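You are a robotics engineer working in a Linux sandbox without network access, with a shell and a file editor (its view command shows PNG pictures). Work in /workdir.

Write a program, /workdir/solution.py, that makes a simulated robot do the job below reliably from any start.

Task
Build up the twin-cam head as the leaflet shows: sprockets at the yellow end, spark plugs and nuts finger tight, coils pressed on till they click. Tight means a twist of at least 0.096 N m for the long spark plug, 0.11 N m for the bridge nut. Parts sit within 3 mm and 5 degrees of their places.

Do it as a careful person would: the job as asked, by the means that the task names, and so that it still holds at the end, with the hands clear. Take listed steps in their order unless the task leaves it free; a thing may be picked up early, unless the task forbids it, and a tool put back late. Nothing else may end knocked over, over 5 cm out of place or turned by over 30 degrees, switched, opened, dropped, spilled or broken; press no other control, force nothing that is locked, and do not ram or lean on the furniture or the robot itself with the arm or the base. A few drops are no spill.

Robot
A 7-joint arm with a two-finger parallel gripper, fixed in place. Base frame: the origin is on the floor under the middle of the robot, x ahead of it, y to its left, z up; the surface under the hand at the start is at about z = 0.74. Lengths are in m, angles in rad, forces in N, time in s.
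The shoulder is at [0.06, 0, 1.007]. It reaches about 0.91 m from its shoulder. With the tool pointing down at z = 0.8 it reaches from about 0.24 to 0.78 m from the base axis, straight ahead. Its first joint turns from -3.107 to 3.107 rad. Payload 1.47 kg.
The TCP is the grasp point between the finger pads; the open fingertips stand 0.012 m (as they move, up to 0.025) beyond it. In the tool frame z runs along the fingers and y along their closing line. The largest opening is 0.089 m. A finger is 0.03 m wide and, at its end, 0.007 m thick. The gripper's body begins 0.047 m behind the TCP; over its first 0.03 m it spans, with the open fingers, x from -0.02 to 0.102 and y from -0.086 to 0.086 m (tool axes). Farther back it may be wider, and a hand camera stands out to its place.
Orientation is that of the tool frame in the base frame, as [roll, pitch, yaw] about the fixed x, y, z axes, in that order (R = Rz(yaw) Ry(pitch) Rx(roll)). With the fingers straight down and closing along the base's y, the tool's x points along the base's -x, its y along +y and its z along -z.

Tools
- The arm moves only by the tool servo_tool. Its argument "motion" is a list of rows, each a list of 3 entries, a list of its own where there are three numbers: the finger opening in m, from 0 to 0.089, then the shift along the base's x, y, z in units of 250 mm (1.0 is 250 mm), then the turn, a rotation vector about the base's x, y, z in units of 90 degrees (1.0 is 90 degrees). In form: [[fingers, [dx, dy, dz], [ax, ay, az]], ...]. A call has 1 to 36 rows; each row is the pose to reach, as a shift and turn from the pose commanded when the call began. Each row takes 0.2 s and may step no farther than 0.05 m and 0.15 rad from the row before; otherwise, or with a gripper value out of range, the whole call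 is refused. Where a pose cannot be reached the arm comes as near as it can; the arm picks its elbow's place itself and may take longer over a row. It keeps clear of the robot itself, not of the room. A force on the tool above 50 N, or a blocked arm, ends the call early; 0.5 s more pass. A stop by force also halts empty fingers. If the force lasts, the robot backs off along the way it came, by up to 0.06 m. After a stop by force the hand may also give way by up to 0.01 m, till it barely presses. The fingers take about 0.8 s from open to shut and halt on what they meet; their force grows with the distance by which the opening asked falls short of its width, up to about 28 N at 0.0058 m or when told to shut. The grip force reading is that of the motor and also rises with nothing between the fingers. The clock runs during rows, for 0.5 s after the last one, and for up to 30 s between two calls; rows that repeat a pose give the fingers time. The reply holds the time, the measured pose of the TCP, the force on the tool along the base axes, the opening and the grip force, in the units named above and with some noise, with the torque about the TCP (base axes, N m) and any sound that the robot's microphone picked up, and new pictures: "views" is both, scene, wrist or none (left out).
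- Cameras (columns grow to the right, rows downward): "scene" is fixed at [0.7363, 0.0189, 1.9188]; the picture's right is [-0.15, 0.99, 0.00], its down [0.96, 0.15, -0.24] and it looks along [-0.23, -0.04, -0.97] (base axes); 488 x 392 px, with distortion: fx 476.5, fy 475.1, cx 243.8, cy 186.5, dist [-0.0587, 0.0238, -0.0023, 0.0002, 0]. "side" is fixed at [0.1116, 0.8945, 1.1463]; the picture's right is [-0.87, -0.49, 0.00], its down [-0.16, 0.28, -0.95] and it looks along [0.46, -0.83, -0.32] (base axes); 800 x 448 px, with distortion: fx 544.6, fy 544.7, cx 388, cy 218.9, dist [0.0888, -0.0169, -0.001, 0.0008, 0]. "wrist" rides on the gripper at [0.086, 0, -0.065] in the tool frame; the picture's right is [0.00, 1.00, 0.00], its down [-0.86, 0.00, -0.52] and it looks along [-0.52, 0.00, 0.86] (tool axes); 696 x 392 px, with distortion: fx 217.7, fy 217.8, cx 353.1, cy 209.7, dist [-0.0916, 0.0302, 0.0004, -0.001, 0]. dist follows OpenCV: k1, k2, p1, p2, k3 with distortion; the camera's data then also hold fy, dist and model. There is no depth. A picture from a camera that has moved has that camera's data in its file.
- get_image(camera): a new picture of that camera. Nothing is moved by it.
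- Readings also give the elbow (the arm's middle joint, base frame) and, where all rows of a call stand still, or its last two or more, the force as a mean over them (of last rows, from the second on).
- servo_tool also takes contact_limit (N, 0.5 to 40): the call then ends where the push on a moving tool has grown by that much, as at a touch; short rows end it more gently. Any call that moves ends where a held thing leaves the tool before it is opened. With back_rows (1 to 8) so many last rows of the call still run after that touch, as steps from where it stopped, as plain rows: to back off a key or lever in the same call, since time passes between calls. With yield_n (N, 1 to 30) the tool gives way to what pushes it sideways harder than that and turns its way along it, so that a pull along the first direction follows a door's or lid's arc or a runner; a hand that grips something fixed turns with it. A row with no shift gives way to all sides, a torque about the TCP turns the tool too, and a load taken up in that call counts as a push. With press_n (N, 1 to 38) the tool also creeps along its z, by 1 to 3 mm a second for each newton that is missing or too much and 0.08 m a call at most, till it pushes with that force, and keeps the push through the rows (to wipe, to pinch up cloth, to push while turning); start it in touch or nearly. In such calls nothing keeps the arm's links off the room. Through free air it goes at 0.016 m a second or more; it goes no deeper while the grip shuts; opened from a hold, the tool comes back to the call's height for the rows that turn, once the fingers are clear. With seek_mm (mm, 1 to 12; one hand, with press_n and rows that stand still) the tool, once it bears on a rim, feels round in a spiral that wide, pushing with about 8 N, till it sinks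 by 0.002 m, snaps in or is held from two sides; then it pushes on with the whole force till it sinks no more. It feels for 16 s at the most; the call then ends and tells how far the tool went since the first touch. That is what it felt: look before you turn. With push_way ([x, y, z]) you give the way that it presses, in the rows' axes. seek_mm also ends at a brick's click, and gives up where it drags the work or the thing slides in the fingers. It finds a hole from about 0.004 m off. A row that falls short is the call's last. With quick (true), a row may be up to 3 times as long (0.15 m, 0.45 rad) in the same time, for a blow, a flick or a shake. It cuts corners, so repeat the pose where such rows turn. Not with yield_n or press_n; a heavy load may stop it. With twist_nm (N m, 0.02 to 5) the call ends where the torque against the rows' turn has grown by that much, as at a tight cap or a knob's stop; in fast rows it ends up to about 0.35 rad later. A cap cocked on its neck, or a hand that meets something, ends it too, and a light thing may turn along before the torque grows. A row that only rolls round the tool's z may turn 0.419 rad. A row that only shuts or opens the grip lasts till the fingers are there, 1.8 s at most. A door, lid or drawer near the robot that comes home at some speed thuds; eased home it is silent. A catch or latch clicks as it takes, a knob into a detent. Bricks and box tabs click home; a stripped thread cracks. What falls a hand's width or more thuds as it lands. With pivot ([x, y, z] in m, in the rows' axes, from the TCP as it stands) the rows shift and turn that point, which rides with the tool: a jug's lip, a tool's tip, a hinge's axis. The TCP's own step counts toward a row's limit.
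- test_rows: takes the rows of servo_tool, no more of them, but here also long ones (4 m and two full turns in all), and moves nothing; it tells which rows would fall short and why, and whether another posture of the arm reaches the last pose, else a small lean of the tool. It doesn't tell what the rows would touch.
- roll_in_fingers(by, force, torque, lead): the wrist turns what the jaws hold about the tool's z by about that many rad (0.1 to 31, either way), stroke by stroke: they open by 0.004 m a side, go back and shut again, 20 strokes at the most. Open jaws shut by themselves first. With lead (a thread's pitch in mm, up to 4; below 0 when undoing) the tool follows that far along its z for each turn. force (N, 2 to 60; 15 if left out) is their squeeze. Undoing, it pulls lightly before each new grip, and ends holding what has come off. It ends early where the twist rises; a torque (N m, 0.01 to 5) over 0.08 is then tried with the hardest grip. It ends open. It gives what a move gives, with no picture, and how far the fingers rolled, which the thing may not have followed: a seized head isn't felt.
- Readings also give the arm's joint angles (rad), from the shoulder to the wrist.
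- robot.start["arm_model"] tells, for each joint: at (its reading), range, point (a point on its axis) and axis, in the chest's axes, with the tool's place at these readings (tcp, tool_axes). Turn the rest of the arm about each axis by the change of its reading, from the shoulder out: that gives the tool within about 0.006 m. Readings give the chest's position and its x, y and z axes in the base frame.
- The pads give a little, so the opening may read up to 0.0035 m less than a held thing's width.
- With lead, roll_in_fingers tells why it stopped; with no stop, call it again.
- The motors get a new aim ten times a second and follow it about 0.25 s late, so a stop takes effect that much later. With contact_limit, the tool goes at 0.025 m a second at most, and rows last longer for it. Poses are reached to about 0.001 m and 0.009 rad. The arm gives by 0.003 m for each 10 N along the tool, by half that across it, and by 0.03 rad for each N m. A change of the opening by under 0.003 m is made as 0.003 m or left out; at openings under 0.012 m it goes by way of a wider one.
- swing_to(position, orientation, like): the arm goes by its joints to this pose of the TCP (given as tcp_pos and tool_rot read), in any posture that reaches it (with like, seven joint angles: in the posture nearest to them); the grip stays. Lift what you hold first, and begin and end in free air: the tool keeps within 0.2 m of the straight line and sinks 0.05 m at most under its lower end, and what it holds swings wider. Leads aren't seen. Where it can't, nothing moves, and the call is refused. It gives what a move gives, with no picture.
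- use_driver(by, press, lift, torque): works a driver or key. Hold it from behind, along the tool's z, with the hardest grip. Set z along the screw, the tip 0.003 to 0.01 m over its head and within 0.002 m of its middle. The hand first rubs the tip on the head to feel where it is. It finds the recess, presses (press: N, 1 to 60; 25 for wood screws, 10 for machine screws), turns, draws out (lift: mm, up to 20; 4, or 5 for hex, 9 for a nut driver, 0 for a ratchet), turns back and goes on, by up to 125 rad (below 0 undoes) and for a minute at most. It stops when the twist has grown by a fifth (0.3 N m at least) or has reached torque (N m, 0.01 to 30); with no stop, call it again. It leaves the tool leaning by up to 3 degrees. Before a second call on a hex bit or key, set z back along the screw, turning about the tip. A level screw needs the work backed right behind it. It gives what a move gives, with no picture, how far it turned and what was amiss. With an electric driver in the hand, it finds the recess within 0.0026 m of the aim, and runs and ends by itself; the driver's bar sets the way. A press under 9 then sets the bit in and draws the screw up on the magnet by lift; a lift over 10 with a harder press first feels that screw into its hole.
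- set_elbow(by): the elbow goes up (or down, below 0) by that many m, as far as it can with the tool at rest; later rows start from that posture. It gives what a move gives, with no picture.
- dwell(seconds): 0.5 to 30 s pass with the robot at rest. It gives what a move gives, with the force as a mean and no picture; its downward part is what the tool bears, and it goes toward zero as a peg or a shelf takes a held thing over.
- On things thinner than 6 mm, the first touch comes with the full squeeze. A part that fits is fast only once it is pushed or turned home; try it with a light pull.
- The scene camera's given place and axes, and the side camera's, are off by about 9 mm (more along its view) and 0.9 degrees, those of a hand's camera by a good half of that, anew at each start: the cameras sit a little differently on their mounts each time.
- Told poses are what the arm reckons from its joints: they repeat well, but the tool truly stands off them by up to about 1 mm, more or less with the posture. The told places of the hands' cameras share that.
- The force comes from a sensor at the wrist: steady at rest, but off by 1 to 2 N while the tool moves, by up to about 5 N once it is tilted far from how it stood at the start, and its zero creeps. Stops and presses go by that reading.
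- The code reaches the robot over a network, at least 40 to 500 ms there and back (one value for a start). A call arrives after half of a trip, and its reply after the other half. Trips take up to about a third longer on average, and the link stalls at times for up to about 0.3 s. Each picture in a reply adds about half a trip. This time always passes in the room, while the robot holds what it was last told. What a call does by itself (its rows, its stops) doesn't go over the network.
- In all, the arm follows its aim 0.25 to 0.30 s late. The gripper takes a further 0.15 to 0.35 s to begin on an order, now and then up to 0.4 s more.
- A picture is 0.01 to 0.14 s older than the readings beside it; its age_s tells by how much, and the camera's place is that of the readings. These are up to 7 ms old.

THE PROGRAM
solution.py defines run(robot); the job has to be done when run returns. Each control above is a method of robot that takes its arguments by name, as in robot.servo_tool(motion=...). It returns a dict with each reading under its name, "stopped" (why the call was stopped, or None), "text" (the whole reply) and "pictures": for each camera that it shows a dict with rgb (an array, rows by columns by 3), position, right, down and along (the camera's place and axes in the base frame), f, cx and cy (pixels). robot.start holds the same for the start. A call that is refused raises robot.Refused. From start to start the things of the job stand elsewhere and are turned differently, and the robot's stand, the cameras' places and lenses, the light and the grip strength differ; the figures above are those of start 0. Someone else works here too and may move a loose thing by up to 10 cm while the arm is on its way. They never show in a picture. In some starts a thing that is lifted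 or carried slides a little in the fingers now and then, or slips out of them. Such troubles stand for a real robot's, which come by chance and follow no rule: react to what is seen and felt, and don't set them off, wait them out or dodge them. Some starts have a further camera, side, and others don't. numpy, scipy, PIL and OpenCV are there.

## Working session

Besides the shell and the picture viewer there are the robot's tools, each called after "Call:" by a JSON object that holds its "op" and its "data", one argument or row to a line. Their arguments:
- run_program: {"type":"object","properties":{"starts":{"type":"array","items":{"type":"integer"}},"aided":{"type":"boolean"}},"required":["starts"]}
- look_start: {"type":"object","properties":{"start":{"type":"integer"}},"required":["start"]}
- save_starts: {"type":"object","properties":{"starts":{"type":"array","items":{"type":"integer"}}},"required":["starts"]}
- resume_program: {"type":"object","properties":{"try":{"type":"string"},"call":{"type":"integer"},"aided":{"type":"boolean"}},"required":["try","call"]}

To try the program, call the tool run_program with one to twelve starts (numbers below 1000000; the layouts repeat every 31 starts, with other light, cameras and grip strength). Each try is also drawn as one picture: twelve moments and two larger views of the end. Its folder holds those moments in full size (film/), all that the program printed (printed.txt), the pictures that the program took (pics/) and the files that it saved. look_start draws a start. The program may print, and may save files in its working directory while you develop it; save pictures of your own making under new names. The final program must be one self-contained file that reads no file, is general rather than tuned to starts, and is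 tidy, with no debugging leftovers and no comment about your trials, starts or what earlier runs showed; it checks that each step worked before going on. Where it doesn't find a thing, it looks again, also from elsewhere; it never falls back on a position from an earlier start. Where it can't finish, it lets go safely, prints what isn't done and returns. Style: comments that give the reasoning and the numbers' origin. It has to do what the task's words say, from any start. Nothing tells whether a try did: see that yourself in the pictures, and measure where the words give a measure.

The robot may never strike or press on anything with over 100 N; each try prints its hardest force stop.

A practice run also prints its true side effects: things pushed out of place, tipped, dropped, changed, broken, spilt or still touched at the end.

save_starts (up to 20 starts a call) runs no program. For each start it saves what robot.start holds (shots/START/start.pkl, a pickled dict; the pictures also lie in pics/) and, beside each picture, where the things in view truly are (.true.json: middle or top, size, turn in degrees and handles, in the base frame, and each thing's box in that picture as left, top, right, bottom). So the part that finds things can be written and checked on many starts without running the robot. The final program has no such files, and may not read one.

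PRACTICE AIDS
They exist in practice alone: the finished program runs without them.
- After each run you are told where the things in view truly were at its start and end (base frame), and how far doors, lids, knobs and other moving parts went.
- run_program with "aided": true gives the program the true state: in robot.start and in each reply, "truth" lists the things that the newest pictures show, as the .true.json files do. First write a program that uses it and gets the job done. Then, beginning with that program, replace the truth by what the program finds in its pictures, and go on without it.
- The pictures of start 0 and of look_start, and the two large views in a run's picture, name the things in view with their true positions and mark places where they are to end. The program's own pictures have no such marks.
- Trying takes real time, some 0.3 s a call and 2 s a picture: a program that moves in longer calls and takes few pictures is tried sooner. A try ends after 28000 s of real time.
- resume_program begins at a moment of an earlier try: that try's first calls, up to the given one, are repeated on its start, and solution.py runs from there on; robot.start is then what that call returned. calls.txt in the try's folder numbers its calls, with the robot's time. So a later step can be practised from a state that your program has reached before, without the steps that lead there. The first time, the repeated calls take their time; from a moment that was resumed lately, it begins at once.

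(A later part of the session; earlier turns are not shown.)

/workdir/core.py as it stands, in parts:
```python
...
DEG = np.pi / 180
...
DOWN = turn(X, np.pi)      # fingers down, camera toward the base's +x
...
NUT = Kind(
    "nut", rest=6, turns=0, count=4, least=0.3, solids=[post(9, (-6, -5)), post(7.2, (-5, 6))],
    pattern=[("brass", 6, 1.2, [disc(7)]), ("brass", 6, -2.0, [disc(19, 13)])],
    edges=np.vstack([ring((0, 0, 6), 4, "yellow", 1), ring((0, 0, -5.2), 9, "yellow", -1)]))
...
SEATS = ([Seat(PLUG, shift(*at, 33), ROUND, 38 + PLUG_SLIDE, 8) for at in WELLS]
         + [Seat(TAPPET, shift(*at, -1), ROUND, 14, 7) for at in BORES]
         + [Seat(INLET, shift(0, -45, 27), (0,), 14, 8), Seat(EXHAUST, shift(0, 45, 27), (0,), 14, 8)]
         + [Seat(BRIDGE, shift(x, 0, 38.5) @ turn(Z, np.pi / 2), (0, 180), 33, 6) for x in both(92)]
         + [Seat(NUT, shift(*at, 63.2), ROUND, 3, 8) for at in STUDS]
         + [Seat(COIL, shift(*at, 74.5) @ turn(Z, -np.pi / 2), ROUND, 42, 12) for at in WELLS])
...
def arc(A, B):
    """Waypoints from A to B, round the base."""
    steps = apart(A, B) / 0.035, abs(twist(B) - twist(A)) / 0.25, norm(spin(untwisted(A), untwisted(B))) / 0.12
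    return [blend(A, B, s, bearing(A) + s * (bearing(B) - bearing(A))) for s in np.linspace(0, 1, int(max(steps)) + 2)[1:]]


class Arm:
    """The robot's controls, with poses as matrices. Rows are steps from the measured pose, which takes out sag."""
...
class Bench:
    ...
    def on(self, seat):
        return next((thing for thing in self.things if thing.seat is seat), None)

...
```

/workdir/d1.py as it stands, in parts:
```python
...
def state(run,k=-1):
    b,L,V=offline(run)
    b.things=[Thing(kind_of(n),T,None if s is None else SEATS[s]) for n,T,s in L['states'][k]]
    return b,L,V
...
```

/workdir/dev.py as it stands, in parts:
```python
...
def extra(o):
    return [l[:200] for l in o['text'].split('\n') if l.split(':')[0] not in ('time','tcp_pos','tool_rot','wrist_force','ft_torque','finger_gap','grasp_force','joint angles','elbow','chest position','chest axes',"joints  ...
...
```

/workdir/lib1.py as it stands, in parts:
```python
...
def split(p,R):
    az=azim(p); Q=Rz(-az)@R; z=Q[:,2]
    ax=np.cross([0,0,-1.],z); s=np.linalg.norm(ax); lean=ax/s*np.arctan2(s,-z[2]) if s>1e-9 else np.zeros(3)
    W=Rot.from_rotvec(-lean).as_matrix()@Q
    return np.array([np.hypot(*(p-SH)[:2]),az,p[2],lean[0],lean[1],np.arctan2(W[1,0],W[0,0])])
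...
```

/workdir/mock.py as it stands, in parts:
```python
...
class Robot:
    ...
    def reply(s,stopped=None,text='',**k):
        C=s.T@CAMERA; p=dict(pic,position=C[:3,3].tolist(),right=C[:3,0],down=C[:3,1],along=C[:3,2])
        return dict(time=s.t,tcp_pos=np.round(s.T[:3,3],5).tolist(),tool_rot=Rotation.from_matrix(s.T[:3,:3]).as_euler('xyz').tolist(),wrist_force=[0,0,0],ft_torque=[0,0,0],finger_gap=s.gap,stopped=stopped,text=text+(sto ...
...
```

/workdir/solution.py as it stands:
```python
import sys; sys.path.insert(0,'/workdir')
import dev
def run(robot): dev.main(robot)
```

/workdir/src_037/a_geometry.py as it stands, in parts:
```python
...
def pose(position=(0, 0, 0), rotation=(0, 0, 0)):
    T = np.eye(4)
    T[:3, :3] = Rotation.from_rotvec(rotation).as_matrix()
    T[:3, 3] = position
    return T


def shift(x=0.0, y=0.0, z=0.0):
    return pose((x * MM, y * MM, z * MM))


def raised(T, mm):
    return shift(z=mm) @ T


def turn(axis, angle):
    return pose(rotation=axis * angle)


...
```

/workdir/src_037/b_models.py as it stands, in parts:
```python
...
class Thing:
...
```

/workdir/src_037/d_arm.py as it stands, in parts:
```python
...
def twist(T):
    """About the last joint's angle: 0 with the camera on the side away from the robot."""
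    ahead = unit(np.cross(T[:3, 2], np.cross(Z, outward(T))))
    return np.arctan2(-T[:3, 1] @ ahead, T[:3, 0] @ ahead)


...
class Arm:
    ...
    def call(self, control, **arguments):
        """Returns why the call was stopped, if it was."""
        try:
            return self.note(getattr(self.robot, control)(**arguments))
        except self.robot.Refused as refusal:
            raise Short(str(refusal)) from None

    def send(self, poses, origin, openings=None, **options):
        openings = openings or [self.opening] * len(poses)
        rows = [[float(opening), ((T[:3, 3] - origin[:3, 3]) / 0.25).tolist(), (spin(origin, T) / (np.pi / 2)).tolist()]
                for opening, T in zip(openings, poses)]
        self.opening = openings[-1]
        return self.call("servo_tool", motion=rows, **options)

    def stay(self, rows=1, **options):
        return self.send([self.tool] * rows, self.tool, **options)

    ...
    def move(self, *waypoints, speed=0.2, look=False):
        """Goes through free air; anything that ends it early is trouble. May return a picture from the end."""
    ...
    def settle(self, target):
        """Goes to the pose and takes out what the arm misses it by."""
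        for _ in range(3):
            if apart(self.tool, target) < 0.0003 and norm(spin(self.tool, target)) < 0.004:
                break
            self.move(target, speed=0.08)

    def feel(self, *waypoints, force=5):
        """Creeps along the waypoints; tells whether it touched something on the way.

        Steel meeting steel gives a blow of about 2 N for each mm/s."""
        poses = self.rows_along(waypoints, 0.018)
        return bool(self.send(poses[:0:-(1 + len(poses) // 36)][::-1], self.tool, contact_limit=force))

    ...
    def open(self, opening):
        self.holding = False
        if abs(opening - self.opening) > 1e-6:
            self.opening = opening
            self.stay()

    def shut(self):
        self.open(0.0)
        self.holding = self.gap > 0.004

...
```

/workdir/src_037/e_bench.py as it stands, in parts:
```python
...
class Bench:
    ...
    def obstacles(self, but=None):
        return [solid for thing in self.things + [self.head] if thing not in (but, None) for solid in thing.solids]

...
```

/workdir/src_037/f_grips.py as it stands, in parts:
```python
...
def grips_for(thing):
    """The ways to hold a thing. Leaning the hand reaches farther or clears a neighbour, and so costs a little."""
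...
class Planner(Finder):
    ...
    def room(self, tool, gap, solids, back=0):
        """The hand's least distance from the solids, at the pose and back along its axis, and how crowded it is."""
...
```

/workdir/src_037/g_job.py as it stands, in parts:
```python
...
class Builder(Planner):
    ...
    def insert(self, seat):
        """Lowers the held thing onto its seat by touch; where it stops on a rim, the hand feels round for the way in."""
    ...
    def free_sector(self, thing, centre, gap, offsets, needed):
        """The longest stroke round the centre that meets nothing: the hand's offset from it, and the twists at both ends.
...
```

View /workdir/pv.png

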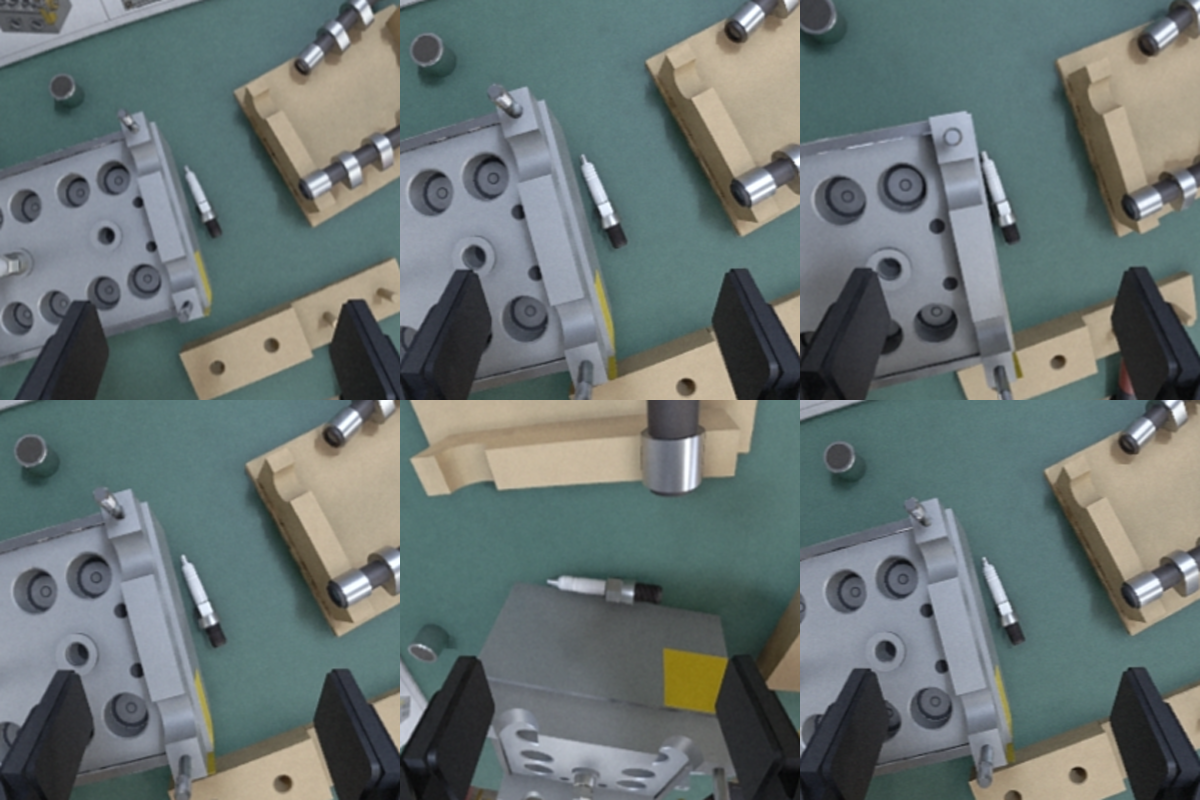

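View /workdir/runs/037_start101/film.png

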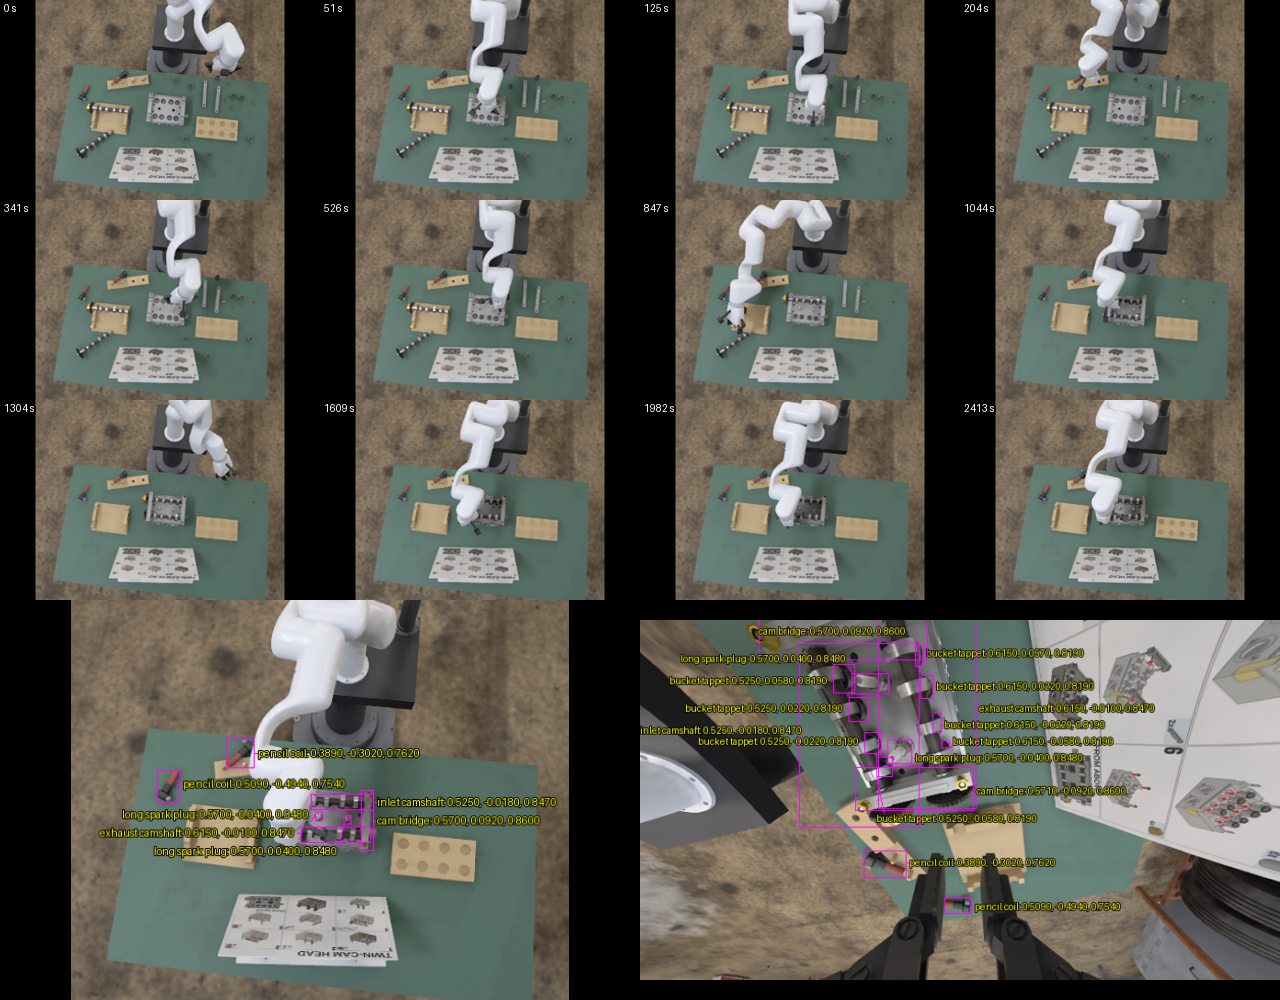

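```bash
cd /workdir && grep -n roll_in runs/037_start101/calls.txt | sed -n 1,22p | cut -c1-260; grep "screw\|stop screw" runs/037_start101/log.txt | head -12 | cut -c1-330; grep "stroke" runs/037_start101/log.txt | tail -3; ls runs/037_start101
```

```text
60:60 181.2 s roll_in_fingers
90:90 287.0 s roll_in_fingers
523:523 1169.5 s roll_in_fingers
556:556 1286.8 s roll_in_fingers
615:615 1455.7 s roll_in_fingers
617:617 1463.6 s roll_in_fingers
619:619 1472.2 s roll_in_fingers
621:621 1480.7 s roll_in_fingers
623:623 1497.0 s roll_in_fingers
625:625 1513.4 s roll_in_fingers
627:627 1527.1 s roll_in_fingers
683:683 1696.6 s roll_in_fingers
685:685 1704.5 s roll_in_fingers
687:687 1719.7 s roll_in_fingers
689:689 1736.2 s roll_in_fingers
691:691 1752.3 s roll_in_fingers
693:693 1768.6 s roll_in_fingers
695:695 1784.9 s roll_in_fingers
697:697 1801.3 s roll_in_fingers
699:699 1817.3 s roll_in_fingers
701:701 1834.0 s roll_in_fingers
703:703 1850.3 s roll_in_fingers
   screw  [0.5701 0.0394 0.8758] gap 0.0173 F [0.0, 0.0, -0.1] T [0.02, 0.01, -0.01] 25.02 ['mean force: [-0.07, 0.03, -0.18]', 'fingers rolled: 1.885', 'strokes: 3']
   screw  [ 0.5701 -0.0413  0.8762] gap 0.0173 F [-0.2, 0.1, -0.1] T [-0.01, -0.02, 0.0] 25.05 ['mean force: [-0.15, -0.08, -0.12]', 'fingers rolled: 1.92', 'strokes: 4']
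   screw  [0.5014 0.0918 0.9002] gap 0.0212 F [-0.4, 0.1, 0.0] T [-0.03, -0.05, -0.01] 37.58 ['mean force: [-0.4, 0.06, -0.09]', 'fingers rolled: 1.885', 'strokes: 3']
   screw  [0.6395 0.0916 0.9018] gap 0.0212 F [-0.6, 0.1, 0.0] T [-0.02, -0.07, -0.01] 37.2 ['mean force: [-0.61, 0.06, 0.0]', 'fingers rolled: 1.501', 'strokes: 3']
   screw  [ 0.5007 -0.0919  0.9011] gap 0.0203 F [-0.6, 0.0, 0.2] T [0.0, -0.07, 0.0] 40.07 ['mean force: [-0.68, 0.01, 0.14]', 'fingers rolled: 0.017', 'strokes: 2']
!! TROUBLE screw the thread does not come tight 2242
!! TROUBLE screw the thread does not come tight 2252
!! TROUBLE screw the thread does not come tight 2261
!! TROUBLE screw the thread does not come tight 2269
!! TROUBLE screw the thread does not come tight 2278
!! TROUBLE screw the thread does not come tight 2287
!! TROUBLE screw the thread does not come tight 2296
   stroke 2195 [0.6386, -0.0924, 0.9006] F [-0.1, 0.5, 0.4] T [-0.08, -0.01, 0.02] g 0.0196 q7 -1.815
   stroke 2212 [0.6386, -0.0935, 0.9008] F [-0.4, 0.5, 0.4] T [-0.08, -0.04, 0.02] g 0.02 q7 -1.815
   stroke 2227 [0.6388, -0.0927, 0.9013] F [-0.2, 0.5, 0.2] T [-0.08, -0.02, 0.01] g 0.0196 q7 -1.82
calls.txt
film
film.png
log.pkl
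log.txt
pics
printed.txt
solution.py
views0.pkl
views1.pkl
views2.pkl
```

```bash
cd /workdir && python3 - <<'E'
import glob,re
for d in sorted(glob.glob('runs/03[0-7]_*')):
    try: L=[l.split() for l in open(d+'/calls.txt')]; txt=open(d+'/log.txt').read()
    except: continue
    L=[l for l in L if l and l[0].isdigit()]
    groups=[];last=-9
    for i,l in enumerate(L):
        if l[3]=='roll_in_fingers':
            if i-last>3: groups.append([])
            groups[-1].append(round(float(l[1])-float(L[i-1][1]))); last=i
    gaps=re.findall(r'take (?:F_)?NUT.*?shut.*?gap (\S+)',txt,re.S)
    print(d[5:],groups[2:],[round(float(x),1) for x in re.findall(r'   screw .*?\] ([\d.]+) \[',txt)][2:],[round(float(g)*1000,1) for g in gaps][:4])
E
grep -h "stop.*roll\|stop screw\|stop g " runs/037_start101/log.txt | head -8 | cut -c1-300;  grep -h "torque" runs/037_start101/log.txt | head -8 | cut -c1-300
```

```text
030_start39 [[16], [15], [6, 6, 6, 7, 7, 7, 11], [6, 6, 7, 14, 7, 12]] [37.6, 37.2, 40.1, 39.7] [12.9, 14.4, 14.8, 14.8]
030_start40 [[16], [16], [7, 6, 6, 15, 7, 11], [6, 6, 12]] [37.7, 38.0, 39.3, 37.2] [13.3, 14.8, 14.8, 12.7]
030_start41 [[16], [16], [6, 7, 6, 15, 14, 7, 12]] [37.6, 37.6, 40.2] [14.8, 12.9, 14.8, 14.8]
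030_start43 [[16], [16], [6, 7, 14, 15, 15, 15, 15, 15, 15, 15, 15, 14, 14], [6, 6, 14, 12]] [37.6, 37.6, 45.7, 38.2] [13.2, 13.2, 14.8, 14.8]
030_start44 [[15], [15], [7, 6, 12], [6, 7, 13]] [37.6, 37.6, 37.1, 37.6] [13.1, 12.8, 13.1, 14.7]
030_start45 [] [] []
030_start46 [[16], [17], [7, 7, 7, 15, 16, 16, 16, 16, 16, 16, 15], [7, 7, 15, 12]] [37.5, 38.0, 44.1, 38.1] [14.8, 14.8, 14.8, 14.4]
030_start47 [[15], [16], [6, 6, 12], [6, 6, 7, 12]] [38.1, 37.6, 37.5, 38.1] [14.7, 13.3, 14.3, 13.3]
031_start39 [[16], [15], [6, 6, 15, 14, 7, 7, 7, 14, 7, 7, 11], [6, 7, 12]] [37.6, 37.6, 44.1, 37.6] [13.3, 14.4, 14.8, 14.8]
031_start41 [[15], [16], [6, 6, 7, 13], [6, 15]] [37.2, 38.1, 37.7, 37.1] [14.8, 13.3, 14.8, 14.8]
031_start45 [[15], [16], [6, 7, 6, 12], [6, 6, 7, 12]] [38.0, 37.7, 37.7, 38.1] [14.7, 14.4, 14.7, 14.7]
031_start48 [[16], [16], [6, 6, 7, 12], [6, 7, 13]] [37.6, 38.0, 37.6, 37.7] [13.2, 14.7, 14.7, 14.3]
031_start50 [[17], [15], [6, 7, 12], [7, 7, 7, 13]] [39.0, 37.6, 37.1, 38.3] [14.5, 12.8, 12.8, 14.7]
031_start62 [[16], [15], [6, 6, 6, 12], [6, 15, 14, 7, 7, 7, 12]] [37.2, 37.6, 37.9, 41.0] [14.8, 14.4, 14.8, 12.7]
031_start63 [[16], [16], [6, 6, 6, 7, 14, 12], [6, 6, 14]] [38.0, 37.6, 39.3, 37.9] [13.2, 13.2, 14.9, 13.2]
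031_start64 [[16], [16], [6, 6, 7, 12], [6, 6, 7, 15, 12]] [38.1, 37.6, 37.7, 39.0] [14.7, 14.5, 14.7, 13.1]
033_start67 [[16], [16], [7, 7, 15, 15, 16, 12], [7, 6, 15, 15]] [38.0, 37.6, 39.6, 38.7] [14.3, 0.0, 13.3, 14.7]
033_start68 [[15], [15], [6, 6, 6, 12], [6, 6, 15, 12]] [37.6, 37.6, 37.8, 38.1] [13.2, 13.2, 13.2, 14.4]
033_start69 [[16], [16], [7, 15, 16, 12], [7, 7, 7, 13]] [37.6, 37.6, 38.4, 38.2] [14.5, 13.1, 14.7, 14.7]
033_start70 [[16], [16], [6, 7, 7, 16, 15, 7, 7, 7, 12], [7, 15, 12]] [37.5, 37.6, 41.8, 37.4] [13.2, 14.5, 14.7, 14.7]
033_start71 [[16], [16], [7, 7, 7, 15], [7, 16, 12]] [37.6, 38.0, 38.2, 37.3] [13.2, 14.9, 14.9, 13.2]
033_start72 [[15], [15], [6, 6, 14], [7, 6, 7, 12]] [37.2, 37.6, 37.4, 38.2] [14.9, 12.9, 14.9, 14.9]
033_start73 [[16], [15], [6, 6, 13, 12]] [38.0, 37.6, 37.9] [14.8, 14.4, 13.1, 14.4]
033_start74 [[15], [16], [6, 6, 13], [7, 6, 13]] [37.6, 37.6, 37.0, 37.7] [13.2, 13.2, 14.8, 14.8]
035_start69 [[16], [17], [7, 12], [7, 7, 8, 13]] [37.6, 37.6, 36.9, 38.2] [14.5, 13.1, 14.7, 14.7]
035_start73 [[16], [16], [6, 6, 14], [6, 15, 12]] [38.0, 37.6, 37.4, 37.4] [14.8, 14.4, 13.1, 14.4]
035_start75 [[16], [16], [6, 7, 6, 12], [7, 7, 7, 12]] [37.6, 37.6, 37.8, 38.1] [13.3, 13.3, 13.3, 14.9]
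035_start76 [[16], [15], [7, 7, 13], [7, 6, 7, 12]] [38.0, 37.6, 37.0, 38.2] [14.9, 14.5, 14.9, 14.5]
035_start77 [[15], [15], [6, 6, 14], [6, 6, 7, 7, 11]] [37.6, 38.1, 37.3, 38.9] [14.9, 14.9, 14.9, 14.4]
035_start78 [[16], [16], [7, 7, 12], [7, 6, 16, 13]] [38.0, 38.0, 37.0, 38.1] [14.8, 13.2, 14.3, 12.9]
035_start79 [[16], [17], [6, 6, 6, 15, 15, 14], [7, 6, 15, 7, 15, 7, 7, 14, 14, 7, 12]] [37.6, 37.7, 39.9, 44.0] [12.8, 14.7, 14.5, 14.5]
035_start80 [[16], [16], [6, 7, 14, 12], [6, 7, 13]] [38.0, 37.6, 37.9, 37.7] [14.4, 13.3, 13.3, 14.8]
036_start81 [[16], [15], [6, 7, 14], [7, 6, 6, 12]] [37.6, 37.6, 37.4, 38.3] [14.4, 12.8, 13.1, 14.7]
036_start82 [[16], [16], [7, 6, 7, 16, 15], [6, 7, 14]] [37.6, 37.6, 39.0, 37.6] [14.4, 14.8, 13.1, 14.8]
036_start93 [[16], [16], [7, 7, 7, 12], [7, 15, 15, 7, 12]] [37.6, 37.6, 37.7, 39.1] [14.4, 14.4, 14.8, 13.0]
036_start94 [[16], [16], [6, 7, 7, 12], [7, 7, 16, 7, 7, 7, 12]] [37.6, 37.6, 37.6, 40.5] [13.3, 13.3, 14.8, 13.3]
036_start95 [[16], [16], [6, 7, 13], [7, 6, 7, 12]] [38.1, 37.6, 37.2, 38.0] [14.8, 14.4, 14.8, 12.8]
036_start96 [[16], [15], [6, 6, 6, 12], [6, 6, 15, 12]] [38.0, 37.6, 37.8, 38.1] [14.8, 12.7, 13.3, 13.3]
036_start97 [[15], [16], [6, 6, 14, 12], [6, 6, 6, 12]] [37.6, 38.1, 37.9, 38.5] [14.9, 14.9, 12.9, 14.9]
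036_start98 [[16], [16], [7, 7, 14, 15, 15, 15, 16, 15, 14], [7, 7, 16, 7, 12]] [38.0, 37.6, 43.0, 38.9] [14.3, 12.9, 14.8, 13.2]
037_start100 [[15], [15], [6, 6, 15, 15, 15, 15, 15, 16, 15, 14, 15, 14], [6, 6, 7, 12]] [37.7, 37.6, 45.5, 38.2] [14.5, 13.2, 14.9, 14.9]
037_start101 [[16], [16], [6, 6, 7, 7, 15, 15, 12], [7, 6, 14, 15, 15, 15, 15, 15, 14, 15, 15, 15, 15, 15, 14, 15, 15, 14, 15, 14, 15, 15, 15, 15, 15, 15, 15, 16, 15, 15, 15, 15, 15, 14, 15]] [37.6, 37.2, 40.1] [12.8, 14.4, 14.8, 14.8]
037_start102 [[15], [16], [7, 6, 6, 15, 14, 7, 7, 14, 7, 14, 7, 7, 12], [7, 15, 12]] [37.6, 38.4, 45.1, 37.3] [13.3, 14.7, 14.7, 13.3]
037_start103 [[15], [16], [7, 6, 6, 6, 16, 15, 7, 12], [6, 6, 12]] [37.6, 37.6, 41.0, 37.4] [14.8, 12.8, 14.8, 14.8]
037_start104 [] [] []
037_start105 [[16], [15], [6, 6, 7, 13], [6, 6, 6, 12]] [37.6, 38.0, 37.7, 38.1] [13.3, 13.3, 14.8, 14.8]
037_start94 [[16], [16], [7, 7, 14, 15, 15, 15, 14, 15, 15, 15, 15, 15, 15, 15, 15, 14], [6, 15, 12]] [37.6, 37.6, 48.1, 37.5] [13.3, 12.9, 12.9, 14.8]
037_start99 [[16], [16], [6, 7, 7, 13], [7, 15, 12]] [38.0, 38.0, 37.8, 37.4] [13.2, 12.8, 13.2, 14.4]
  stop g 181 [0.5701, 0.0394, 0.8758] F [0.0, 0.0, -0.1] g 0.0173 the twist at the wrist rose to the torque asked for ['mean force: [-0.07, 0.03, -0.18]', 'fingers rolled: 1.885', 'strokes: 3']
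  stop g 287 [0.5701, -0.0413, 0.8762] F [-0.2, 0.1, -0.1] g 0.0173 the twist at the wrist rose to the torque asked for ['mean force: [-0.15, -0.08, -0.12]', 'fingers rolled: 1.92', 'strokes: 4']
  stop g 1170 [0.5014, 0.0918, 0.9002] F [-0.4, 0.1, 0.0] g 0.0212 the twist at the wrist rose to the torque asked for ['mean force: [-0.4, 0.06, -0.09]', 'fingers rolled: 1.885', 'strokes: 3']
  stop g 1287 [0.6395, 0.0916, 0.9018] F [-0.6, 0.1, 0.0] g 0.0212 the twist at the wrist rose to the torque asked for ['mean force: [-0.61, 0.06, 0.0]', 'fingers rolled: 1.501', 'strokes: 3']
  stop g 1527 [0.5007, -0.0919, 0.9011] F [-0.6, 0.0, 0.2] g 0.0203 the twist at the wrist rose to the torque asked for ['mean force: [-0.68, 0.01, 0.14]', 'fingers rolled: 0.017', 'strokes: 2']
  stop g 181 [0.5701, 0.0394, 0.8758] F [0.0, 0.0, -0.1] g 0.0173 the twist at the wrist rose to the torque asked for ['mean force: [-0.07, 0.03, -0.18]', 'fingers rolled: 1.885', 'strokes: 3']
  stop g 287 [0.5701, -0.0413, 0.8762] F [-0.2, 0.1, -0.1] g 0.0173 the twist at the wrist rose to the torque asked for ['mean force: [-0.15, -0.08, -0.12]', 'fingers rolled: 1.92', 'strokes: 4']
  stop g 1170 [0.5014, 0.0918, 0.9002] F [-0.4, 0.1, 0.0] g 0.0212 the twist at the wrist rose to the torque asked for ['mean force: [-0.4, 0.06, -0.09]', 'fingers rolled: 1.885', 'strokes: 3']
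  stop g 1287 [0.6395, 0.0916, 0.9018] F [-0.6, 0.1, 0.0] g 0.0212 the twist at the wrist rose to the torque asked for ['mean force: [-0.61, 0.06, 0.0]', 'fingers rolled: 1.501', 'strokes: 3']
  stop g 1527 [0.5007, -0.0919, 0.9011] F [-0.6, 0.0, 0.2] g 0.0203 the twist at the wrist rose to the torque asked for ['mean force: [-0.68, 0.01, 0.14]', 'fingers rolled: 0.017', 'strokes: 2']
```

```bash
cd /workdir && cat d1.py | head -20; cat > d32.py <<'E'
from dev import *
from d1 import state
r=state('037_start101',16); b=r[0] if isinstance(r,tuple) else r
for k in (16,17):
    seat=SEATS[k]; th=b.on(seat) or Thing(NUT,b.head.pose@seat.pose,seat)
    grip=grips_for(Thing(NUT,pose()))[0]
    top=pose((*th.pose[:2,3],(b.head.pose@seat.pose@grip.tool)[2,3]))@DOWN
    c=raised(top,-7.5)@turn(Z,-twist(top))
    for wish in (((0,),46),((0,),58),((0,5,-5),70)):
        try: o,l,h=b.free_sector(th,c,20,*wish); print(k,wish,o,round(l/DEG),round(h/DEG))
        except Trouble: print(k,wish,None)
    for off in (0,5):
        print([(a,round(b.room(c@turn(Z,a*DEG)@shift(x=off),20,b.obstacles(th))[0]*1000,1)) for a in range(-140,-30,8)])
E
python3 d32.py | sed 's/np.float64//g'
```

```text
from dev import *
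import collections
def state(run,k=-1):
    b,L,V=offline(run)
    b.things=[Thing(kind_of(n),T,None if s is None else SEATS[s]) for n,T,s in L['states'][k]]
    return b,L,V
if __name__=='__main__':
  for run,part,si in (('022_start4',BRIDGE,13),('022_start6',TAPPET,9)):
    b,L,V=state(run)
    print(run,'head',b.head.pose[:3,3],heading(b.head.pose)/DEG)
    for t in b.things:
        if not t.seat: print('  ',show(t))
    th=b.loose(part)[0]
    G=grips_for(th)
    c=collections.Counter()
    for g in G:
        T=th.pose@g.tool
        r=(in_reach(T),in_reach(raised(T,40)),in_reach(T@shift(z=-60)))
        gap=b.room(T,g.width+g.spare,b.obstacles(th)+th.solids,60)[0] if all(r) else None
        c[r]+=1
16 ((0,), 46) 0 36 88
16 ((0,), 58) 0 28 88
16 ((0, 5, -5), 70) -5 24 100
[(-140, (1.2)), (-132, (2.1)), (-124, (2.2)), (-116, (2.2)), (-108, (2.4)), (-100, (2.4)), (-92, (0.7)), (-84, (-1.7)), (-76, (-2.2)), (-68, (-2.7)), (-60, (-1.2)), (-52, (-0.8)), (-44, (-0.1)), (-36, (0.5))]
[(-140, (2.2)), (-132, (2.2)), (-124, (2.2)), (-116, (2.2)), (-108, (2.4)), (-100, (2.5)), (-92, (2.3)), (-84, (2.2)), (-76, (0.8)), (-68, (-0.8)), (-60, (-0.3)), (-52, (-1.0)), (-44, (0.3)), (-36, (0.1))]
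17 ((0,), 46) 0 -108 -60
17 ((0,), 58) 0 -112 -52
17 ((0, 5, -5), 70) 5 -120 -48
[(-140, (-1.6)), (-132, (-2.6)), (-124, (-1.4)), (-116, (-0.9)), (-108, (1.6)), (-100, (2.2)), (-92, (2.2)), (-84, (2.2)), (-76, (2.2)), (-68, (2.1)), (-60, (0.9)), (-52, (0.3)), (-44, (-1.4)), (-36, (-2.4))]
[(-140, (-0.1)), (-132, (-0.3)), (-124, (1.6)), (-116, (2.2)), (-108, (2.2)), (-100, (2.2)), (-92, (2.2)), (-84, (2.2)), (-76, (2.2)), (-68, (2.2)), (-60, (2.2)), (-52, (2.5)), (-44, (1.8)), (-36, (0.2))]
```

```bash
cd /workdir && cat > exp4.py <<'E'
import sys; sys.path.insert(0,'/workdir')
from dev import *
def run(robot):
    arm=Arm(robot); arm.opening=arm.gap
    def say(tag): print(tag,round(arm.reply['time'],1),'tw',round(twist(arm.tool)/DEG,1),'gap',arm.gap,'gf',arm.reply['grasp_force'],'F',arm.reply['wrist_force'],'T',arm.reply['ft_torque'],arm.reply['stopped'],[e for e in extra(arm.reply) if 'mean force' not in e])
    top=pose((0.639,-0.0925,0.901))@DOWN
    def at(a,off): return top@turn(Z,a*DEG-twist(top))@shift(x=off)
    say('start')
    arm.call('roll_in_fingers',by=0.84,lead=1.25,torque=0.17); say('roll')
    arm.open(0.02)
    for a in range(-120,-47,12):
        arm.move(at(a,5),speed=.08); arm.open(0.0); say(f'probe {a}'); arm.open(0.02)
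    for tq in (0.17,0.17,0.17,0.25,0.35,0.6):
        arm.move(*[at(a,5) for a in np.linspace(twist(arm.tool)/DEG,-120,4)[1:]],speed=.08); arm.settle(at(-120,5)); arm.open(0.0); say('shut')
        arm.send([at(a,5) for a in np.linspace(-120,-48,37)[1:]],at(-120,5),twist_nm=tq); say(f'twist {tq}')
        arm.stay(3); say('   held'); arm.open(0.02); arm.stay(3); say('   open')
E
cp exp4.py solution.py; sed -n 686,692p runs/037_start101/calls.txt
```

```text
686 1706.2 s servo_tool
687 1719.7 s roll_in_fingers
688 1721.2 s servo_tool
689 1736.2 s roll_in_fingers
690 1737.5 s servo_tool
691 1752.3 s roll_in_fingers
692 1753.8 s servo_tool
```

Call:
{"op": "resume_program", "data": {
  "try": "037_start101",
  "call": 690,
  "aided": true
}}

```text
start 101: the program ran to its end; ended at 1880 s after 76 calls; force stops 0; side effects: none; picture: runs/038_start101/film.png
truly, at the start (base frame, m): bucket tappet middle [0.332, 0.285, 0.753], turned 82.0 degrees; bucket tappet middle [0.799, 0.258, 0.753], turned -15.0 degrees; bucket tappet middle [0.682, 0.492, 0.753], turned -171.0 degrees; bucket tappet middle [0.443, 0.434, 0.753], turned -88.0 degrees; bucket tappet middle [0.439, 0.383, 0.753], turned 35.0 degrees; bucket tappet middle [0.372, 0.036, 0.753], turned -78.0 degrees; bucket tappet middle [0.719, 0.125, 0.753], turned -126.0 degrees; bucket tappet middle [0.404, 0.129, 0.753], turned -68.0 degrees; inlet camshaft middle [0.599, -0.338, 0.783], turned -90.0 degrees; exhaust camshaft middle [0.794, -0.384, 0.768], turned -49.0 degrees; cam bridge middle [0.441, 0.215, 0.752], turned -89.0 degrees; cam bridge middle [0.469, 0.293, 0.752], turned -92.0 degrees; long spark plug middle [0.396, -0.156, 0.788], turned -76.0 degrees; long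 spark plug middle [0.41, -0.214, 0.788], turned -76.0 degrees; pencil coil middle [0.389, -0.302, 0.762], turned 140.0 degrees; pencil coil middle [0.509, -0.494, 0.754], turned 161.0 degrees
truly, at the end (base frame, m): bucket tappet middle [0.615, -0.022, 0.819], turned 36.0 degrees; bucket tappet middle [0.525, -0.058, 0.819], turned 46.0 degrees; bucket tappet middle [0.615, -0.058, 0.819], turned 71.0 degrees; bucket tappet middle [0.615, 0.057, 0.819], turned -58.0 degrees; bucket tappet middle [0.525, 0.058, 0.819], turned -85.0 degrees; bucket tappet middle [0.525, 0.022, 0.819], turned -79.0 degrees; bucket tappet middle [0.615, 0.022, 0.819], turned 173.0 degrees; bucket tappet middle [0.525, -0.022, 0.819], turned -82.0 degrees; inlet camshaft middle [0.525, -0.018, 0.847], turned -90.0 degrees; exhaust camshaft middle [0.615, -0.01, 0.847], turned -90.0 degrees; cam bridge middle [0.57, 0.092, 0.86], turned -90.0 degrees; cam bridge middle [0.571, -0.092, 0.86], turned -90.0 degrees; long spark plug middle [0.57, 0.04, 0.848], turned -40.0 degrees; long spark plug middle [0.57, -0.04, 0.848], turned -41.0 degrees; pencil coil middle [0.389, -0.302, 0.762], turned 140.0 degrees; pencil coil middle [0.509, -0.494, 0.754], turned 161.0 degrees
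 0.17 1789.8 tw -118.9 gap 0.0144 gf 27.8 F [-0.8, 0.3, 0.3] T [-0.12, -0.1, -0.01] stopped in row 2: the torque grew by the amount asked; the commanded pose is now the measured one []
   held 1791.1 tw -119.0 gap 0.0144 gf 27.5 F [-1.7, 0.5, 1.0] T [-0.09, 0.0, 0.05] None []
   open 1793.6 tw -119.0 gap 0.0203 gf 0.1 F [-0.6, 0.6, 0.3] T [-0.09, -0.09, 0.0] None []
shut 1799.6 tw -119.6 gap 0.0144 gf 27.3 F [-0.9, 0.4, 0.4] T [-0.09, -0.14, 0.06] None []
twist 0.17 1800.7 tw -119.5 gap 0.0144 gf 28.2 F [-1.0, 0.7, 0.5] T [-0.08, -0.05, 0.01] stopped in row 2: the torque grew by the amount asked; the commanded pose is now the measured one []
   held 1801.9 tw -119.6 gap 0.0144 gf 28.0 F [-0.5, 0.6, 0.3] T [-0.04, -0.11, 0.06] None []
   open 1804.8 tw -119.3 gap 0.0203 gf 0.0 F [-0.7, 0.3, 0.3] T [-0.07, -0.09, 0.0] None []
shut 1811.2 tw -120.0 gap 0.0144 gf 28.2 F [0.7, 0.3, 0.5] T [-0.08, -0.16, 0.03] None []
twist 0.17 1817.5 tw -71.3 gap 0.0131 gf 28.1 F [-1.2, 0.7, 0.2] T [-0.06, -0.14, 0.08] stopped in row 26: the torque grew by the amount asked; the commanded pose is now the measured one []
   held 1818.8 tw -71.5 gap 0.0131 gf 27.9 F [-1.1, 0.4, 0.3] T [-0.03, -0.15, 0.08] None []
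   open 1821.9 tw -71.5 gap 0.0203 gf 0.1 F [-0.8, 0.5, 0.3] T [-0.08, -0.11, 0.01] None []
shut 1829.1 tw -119.8 gap 0.0144 gf 27.3 F [-2.1, -0.3, 0.3] T [-0.07, 0.01, 0.03] None []
twist 0.25 1836.0 tw -70.9 gap 0.0131 gf 27.5 F [-0.7, 1.0, 0.5] T [-0.05, -0.12, 0.06] stopped in row 26: the torque grew by the amount asked; the commanded pose is now the measured one []
   held 1837.3 tw -71.0 gap 0.0131 gf 27.9 F [-1.0, 1.0, 0.6] T [-0.13, -0.07, 0.08] None []
   open 1839.9 tw -70.5 gap 0.0203 gf 0.1 F [-0.6, 0.6, 0.5] T [-0.1, -0.09, 0.0] None []
shut 1847.3 tw -119.5 gap 0.0144 gf 27.2 F [1.4, 1.0, 0.4] T [-0.1, -0.16, 0.05] None []
twist 0.35 1856.0 tw -48.0 gap 0.0148 gf 27.9 F [-0.4, 0.3, 0.6] T [-0.11, -0.13, 0.14] None []
   held 1857.3 tw -47.9 gap 0.0148 gf 27.9 F [-1.2, 0.3, 0.6] T [-0.14, -0.12, 0.12] None []
   open 1860.4 tw -47.9 gap 0.02 gf 0.0 F [-0.9, 0.5, 0.3] T [-0.09, -0.13, 0.0] None []
shut 1868.2 tw -119.4 gap 0.0144 gf 28.2 F [0.6, 0.6, 0.4] T [-0.06, -0.23, 0.06] None []
twist 0.6 1876.5 tw -47.8 gap 0.0148 gf 28.0 F [0.2, -0.1, 0.4] T [-0.09, -0.12, 0.15] None []
   held 1877.8 tw -47.8 gap 0.0148 gf 27.7 F [0.5, -0.2, 0.4] T [-0.05, -0.11, 0.09] None []
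   open 1880.3 tw -47.3 gap 0.0196 gf 0.0 F [-0.7, 0.5, 0.5] T [-0.09, -0.1, 0.0] None []
```

```bash
cd /workdir; head -11 runs/038_start101/printed.txt | cut -c1-250; grep -l "twist_nm" *.py src_0*/* 2>/dev/null; grep -h "twist_nm" runs/00[3-9]*/solution.py runs/010*/solution.py | head
```

```text
start 1737.5 tw -108.1 gap 0.02 gf 0.1 F [-0.6, 0.4, 0.4] T [-0.06, -0.07, 0.01] None []
roll 1752.0 tw -84.2 gap 0.0229 gf 0.1 F [-0.5, 0.3, 0.4] T [-0.06, -0.07, 0.0] None ['fingers rolled: 0.838', 'strokes: 2']
probe -120 1755.2 tw -120.0 gap 0.0144 gf 28.6 F [1.8, 0.7, 0.5] T [-0.07, -0.05, 0.04] None []
probe -108 1759.9 tw -107.7 gap 0.0148 gf 28.1 F [-0.3, 0.3, 0.3] T [-0.07, 0.06, 0.01] None []
probe -96 1763.7 tw -95.2 gap 0.0148 gf 28.1 F [-1.8, 0.7, 1.2] T [-0.08, -0.03, 0.0] None []
probe -84 1767.6 tw -83.7 gap 0.014 gf 27.8 F [-1.3, 0.7, 0.3] T [-0.07, -0.05, -0.04] None []
probe -72 1771.6 tw -71.7 gap 0.0131 gf 27.8 F [-1.2, 0.5, 0.6] T [-0.1, -0.08, 0.09] None []
probe -60 1775.5 tw -59.4 gap 0.0144 gf 27.6 F [0.0, 0.2, 0.3] T [-0.13, -0.14, 0.04] None []
probe -48 1779.3 tw -47.6 gap 0.0148 gf 27.2 F [-2.6, 0.3, 0.8] T [-0.05, -0.03, 0.0] None []
shut 1788.7 tw -120.0 gap 0.0144 gf 27.8 F [-1.3, 0.2, 0.7] T [-0.1, 0.06, 0.08] None []
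twist 0.17 1789.8 tw -118.9 gap 0.0144 gf 27.8 F [-0.8, 0.3, 0.3] T [-0.12, -0.1, -0.01] stopped in row 2: the torque grew by the amount asked; the commanded pose is now the measured one []
exp4.py
solution.py
```

```bash
cd /workdir && cat > exp4.py <<'E'
import sys; sys.path.insert(0,'/workdir')
from dev import *
def run(robot):
    arm=Arm(robot); arm.opening=arm.gap
    def say(tag): print(tag,round(arm.reply['time']),'tw',round(twist(arm.tool)/DEG),(arm.reply['stopped'] or '')[-25:],arm.reply['fingers rolled'],arm.reply['strokes'])
    top=pose((0.639,-0.0925,0.901))@DOWN
    def at(a,off): return top@turn(Z,a*DEG-twist(top))@shift(x=off)
    for a,by in ((-114,.42),(-102,.72),(-96,.42),(-90,.42),(-84,.42),(-76,.42),(-68,.2),(-62,.15),(-57,.1)):
        arm.opening=.02; arm.move(at(a,0),speed=.08)
        arm.call('roll_in_fingers',by=by,lead=1.25,torque=0.17); say(f'roll {a}')
    for a,by,k in ((-114,.42,dict(force=60)),(-108,.84,dict(force=60)),(-108,.84,dict(force=22))):
        arm.opening=.02; arm.move(at(a,0),speed=.08)
        arm.call('roll_in_fingers',by=by,lead=1.25,torque=0.17,**k); say(f'roll {a} {k}')
    print(arm.heard)
E
cp exp4.py solution.py
```

```text
(no output)
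```

Call:
{"op": "resume_program", "data": {
  "try": "037_start101",
  "call": 690,
  "aided": true
}}

```text
start 101: the program ran to its end; ended at 1875 s after 24 calls; force stops 0; side effects: none; picture: runs/039_start101/film.png
truly, at the start (base frame, m): bucket tappet middle [0.332, 0.285, 0.753], turned 82.0 degrees; bucket tappet middle [0.799, 0.258, 0.753], turned -15.0 degrees; bucket tappet middle [0.682, 0.492, 0.753], turned -171.0 degrees; bucket tappet middle [0.443, 0.434, 0.753], turned -88.0 degrees; bucket tappet middle [0.439, 0.383, 0.753], turned 35.0 degrees; bucket tappet middle [0.372, 0.036, 0.753], turned -78.0 degrees; bucket tappet middle [0.719, 0.125, 0.753], turned -126.0 degrees; bucket tappet middle [0.404, 0.129, 0.753], turned -68.0 degrees; inlet camshaft middle [0.599, -0.338, 0.783], turned -90.0 degrees; exhaust camshaft middle [0.794, -0.384, 0.768], turned -49.0 degrees; cam bridge middle [0.441, 0.215, 0.752], turned -89.0 degrees; cam bridge middle [0.469, 0.293, 0.752], turned -92.0 degrees; long spark plug middle [0.396, -0.156, 0.788], turned -76.0 degrees; long spark plug middle [0.41, -0.214, 0.788], turned -76.0 degrees; pencil coil middle [0.389, -0.302, 0.762], turned 140.0 degrees; pencil coil middle [0.509, -0.494, 0.754], turned 161.0 degrees
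truly, at the end (base frame, m): bucket tappet middle [0.615, -0.022, 0.819], turned 36.0 degrees; bucket tappet middle [0.525, -0.058, 0.819], turned 46.0 degrees; bucket tappet middle [0.615, -0.058, 0.819], turned 71.0 degrees; bucket tappet middle [0.615, 0.057, 0.819], turned -58.0 degrees; bucket tappet middle [0.525, 0.058, 0.819], turned -85.0 degrees; bucket tappet middle [0.525, 0.022, 0.819], turned -79.0 degrees; bucket tappet middle [0.615, 0.022, 0.819], turned 173.0 degrees; bucket tappet middle [0.525, -0.022, 0.819], turned -82.0 degrees; inlet camshaft middle [0.525, -0.018, 0.847], turned -90.0 degrees; exhaust camshaft middle [0.615, -0.01, 0.847], turned -90.0 degrees; cam bridge middle [0.57, 0.092, 0.86], turned -90.0 degrees; cam bridge middle [0.571, -0.092, 0.86], turned -90.0 degrees; long spark plug middle [0.57, 0.04, 0.848], turned -40.0 degrees; long spark plug middle [0.57, -0.04, 0.848], turned -41.0 degrees; pencil coil middle [0.389, -0.302, 0.762], turned 140.0 degrees; pencil coil middle [0.509, -0.494, 0.754], turned 161.0 degrees
roll -114 1745 tw -90  0.419 1
roll -102 1759 tw -73 e to the torque asked for 0.436 2
roll -96 1773 tw -73 e to the torque asked for 0.14 2
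roll -90 1787 tw -72 e to the torque asked for 0.14 2
roll -84 1800 tw -73 e to the torque asked for 0.14 2
roll -76 1812 tw -73 e to the torque asked for 0.017 2
roll -68 1820 tw -57  0.209 1
roll -62 1826 tw -53  0.157 1
roll -57 1832 tw -51  0.105 1
roll -114 {'force': 60} 1842 tw -90  0.419 1
roll -108 {'force': 60} 1859 tw -83  0.838 2
roll -108 {'force': 22} 1875 tw -83  0.838 2
```

```bash
cd /workdir && cat > exp4.py <<'E'
import sys; sys.path.insert(0,'/workdir')
from dev import *
def run(robot):
    arm=Arm(robot); arm.opening=arm.gap
    def say(tag): print(tag,'tw',round(twist(arm.tool)/DEG,1),'gap',arm.gap,'Tz',arm.reply['ft_torque'][2],(arm.reply['stopped'] or '')[:60][-22:],arm.reply.get('fingers rolled'),arm.reply.get('strokes'))
    def yaw():
        arm.stay(views='wrist'); print('   yaw',[(t['yaw'],t['centre'][2]) for t in arm.reply['truth'] if 'plug' in t['name'] and t['centre'][1]<0])
    def at(a,off=0): return top@turn(Z,a*DEG-twist(top))@shift(x=off)
    def goto(a): arm.move(*[at(x) for x in np.linspace(twist(arm.tool)/DEG,a,4)[1:]],speed=.08)
    def own(a,b,tq):
        goto(a); arm.open(0.0); arm.send([at(x) for x in np.linspace(a,b,int((b-a)/2)+1)[1:]],at(a),twist_nm=tq); say(f'own {tq}'); arm.open(.02)
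    arm.move(raised(arm.tool,60))
    top=pose((0.5701,-0.0405,0.884))@DOWN
    arm.move(*arc(arm.tool,raised(at(0),75))); arm.feel(at(0)); yaw()
    for tq in (.15,.22):
        arm.call('roll_in_fingers',by=.8,torque=tq); say(f'roll {tq}'); arm.opening=.02; yaw(); goto(0)
    own(0,40,.35); yaw()
    own(0,40,.35); yaw()
    arm.move(raised(arm.tool,75))
    top=pose((0.5014,0.0918,0.901))@DOWN
    arm.move(*arc(arm.tool,raised(at(0),58))); arm.feel(at(0)); gaps=[]
    for a in range(0,60,10):
        goto(a); arm.open(0.0); gaps.append(arm.gap); arm.open(.02)
    print(gaps); f=10*int(np.argmin(gaps))
    for tq in (.1,.6,.6,.1): own(f-15,f+35,tq)
    print(arm.heard)
E
cp exp4.py solution.py
```

```text
(no output)
```

Call:
{"op": "resume_program", "data": {
  "try": "037_start101",
  "call": 690,
  "aided": true
}}

```text
start 101: the program ran to its end; ended at 1865 s after 57 calls; force stops 0; side effects: none; picture: runs/040_start101/film.png
truly, at the start (base frame, m): bucket tappet middle [0.332, 0.285, 0.753], turned 82.0 degrees; bucket tappet middle [0.799, 0.258, 0.753], turned -15.0 degrees; bucket tappet middle [0.682, 0.492, 0.753], turned -171.0 degrees; bucket tappet middle [0.443, 0.434, 0.753], turned -88.0 degrees; bucket tappet middle [0.439, 0.383, 0.753], turned 35.0 degrees; bucket tappet middle [0.372, 0.036, 0.753], turned -78.0 degrees; bucket tappet middle [0.719, 0.125, 0.753], turned -126.0 degrees; bucket tappet middle [0.404, 0.129, 0.753], turned -68.0 degrees; inlet camshaft middle [0.599, -0.338, 0.783], turned -90.0 degrees; exhaust camshaft middle [0.794, -0.384, 0.768], turned -49.0 degrees; cam bridge middle [0.441, 0.215, 0.752], turned -89.0 degrees; cam bridge middle [0.469, 0.293, 0.752], turned -92.0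 degrees; long spark plug middle [0.396, -0.156, 0.788], turned -76.0 degrees; long spark plug middle [0.41, -0.214, 0.788], turned -76.0 degrees; pencil coil middle [0.389, -0.302, 0.762], turned 140.0 degrees; pencil coil middle [0.509, -0.494, 0.754], turned 161.0 degrees
truly, at the end (base frame, m): bucket tappet middle [0.615, -0.022, 0.819], turned 36.0 degrees; bucket tappet middle [0.525, -0.058, 0.819], turned 46.0 degrees; bucket tappet middle [0.615, -0.058, 0.819], turned 71.0 degrees; bucket tappet middle [0.615, 0.057, 0.819], turned -58.0 degrees; bucket tappet middle [0.525, 0.058, 0.819], turned -85.0 degrees; bucket tappet middle [0.525, 0.022, 0.819], turned -79.0 degrees; bucket tappet middle [0.615, 0.022, 0.819], turned 173.0 degrees; bucket tappet middle [0.525, -0.022, 0.819], turned -82.0 degrees; inlet camshaft middle [0.525, -0.018, 0.847], turned -90.0 degrees; exhaust camshaft middle [0.615, -0.01, 0.847], turned -90.0 degrees; cam bridge middle [0.57, 0.092, 0.86], turned -90.0 degrees; cam bridge middle [0.571, -0.092, 0.86], turned -90.0 degrees; long spark plug middle [0.57, 0.04, 0.848], turned -40.0 degrees; long spark plug middle [0.57, -0.04, 0.848], turned -41.0 degrees; pencil coil middle [0.389, -0.302, 0.762], turned 140.0 degrees; pencil coil middle [0.509, -0.494, 0.754], turned 161.0 degrees
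   yaw [(-41.0, 0.848)]
roll 0.15 tw 45.9 gap 0.0173 Tz 0.0  0.803 1
   yaw [(-41.0, 0.848)]
roll 0.22 tw 45.7 gap 0.0173 Tz 0.01  0.803 1
   yaw [(-41.0, 0.848)]
own 0.35 tw 39.8 gap 0.0104 Tz 0.08  None None
   yaw [(-41.0, 0.848)]
own 0.35 tw 39.7 gap 0.0104 Tz 0.07  None None
   yaw [(-41.0, 0.848)]
[0.014, 0.0131, 0.014, 0.0148, 0.0148, 0.0148]
own 0.1 tw 9.1 gap 0.0128 Tz -0.11 he amount asked; the c None None
own 0.6 tw 45.0 gap 0.0148 Tz 0.09  None None
own 0.6 tw 44.7 gap 0.0148 Tz 0.09  None None
own 0.1 tw 9.7 gap 0.0128 Tz -0.13 he amount asked; the c None None
```

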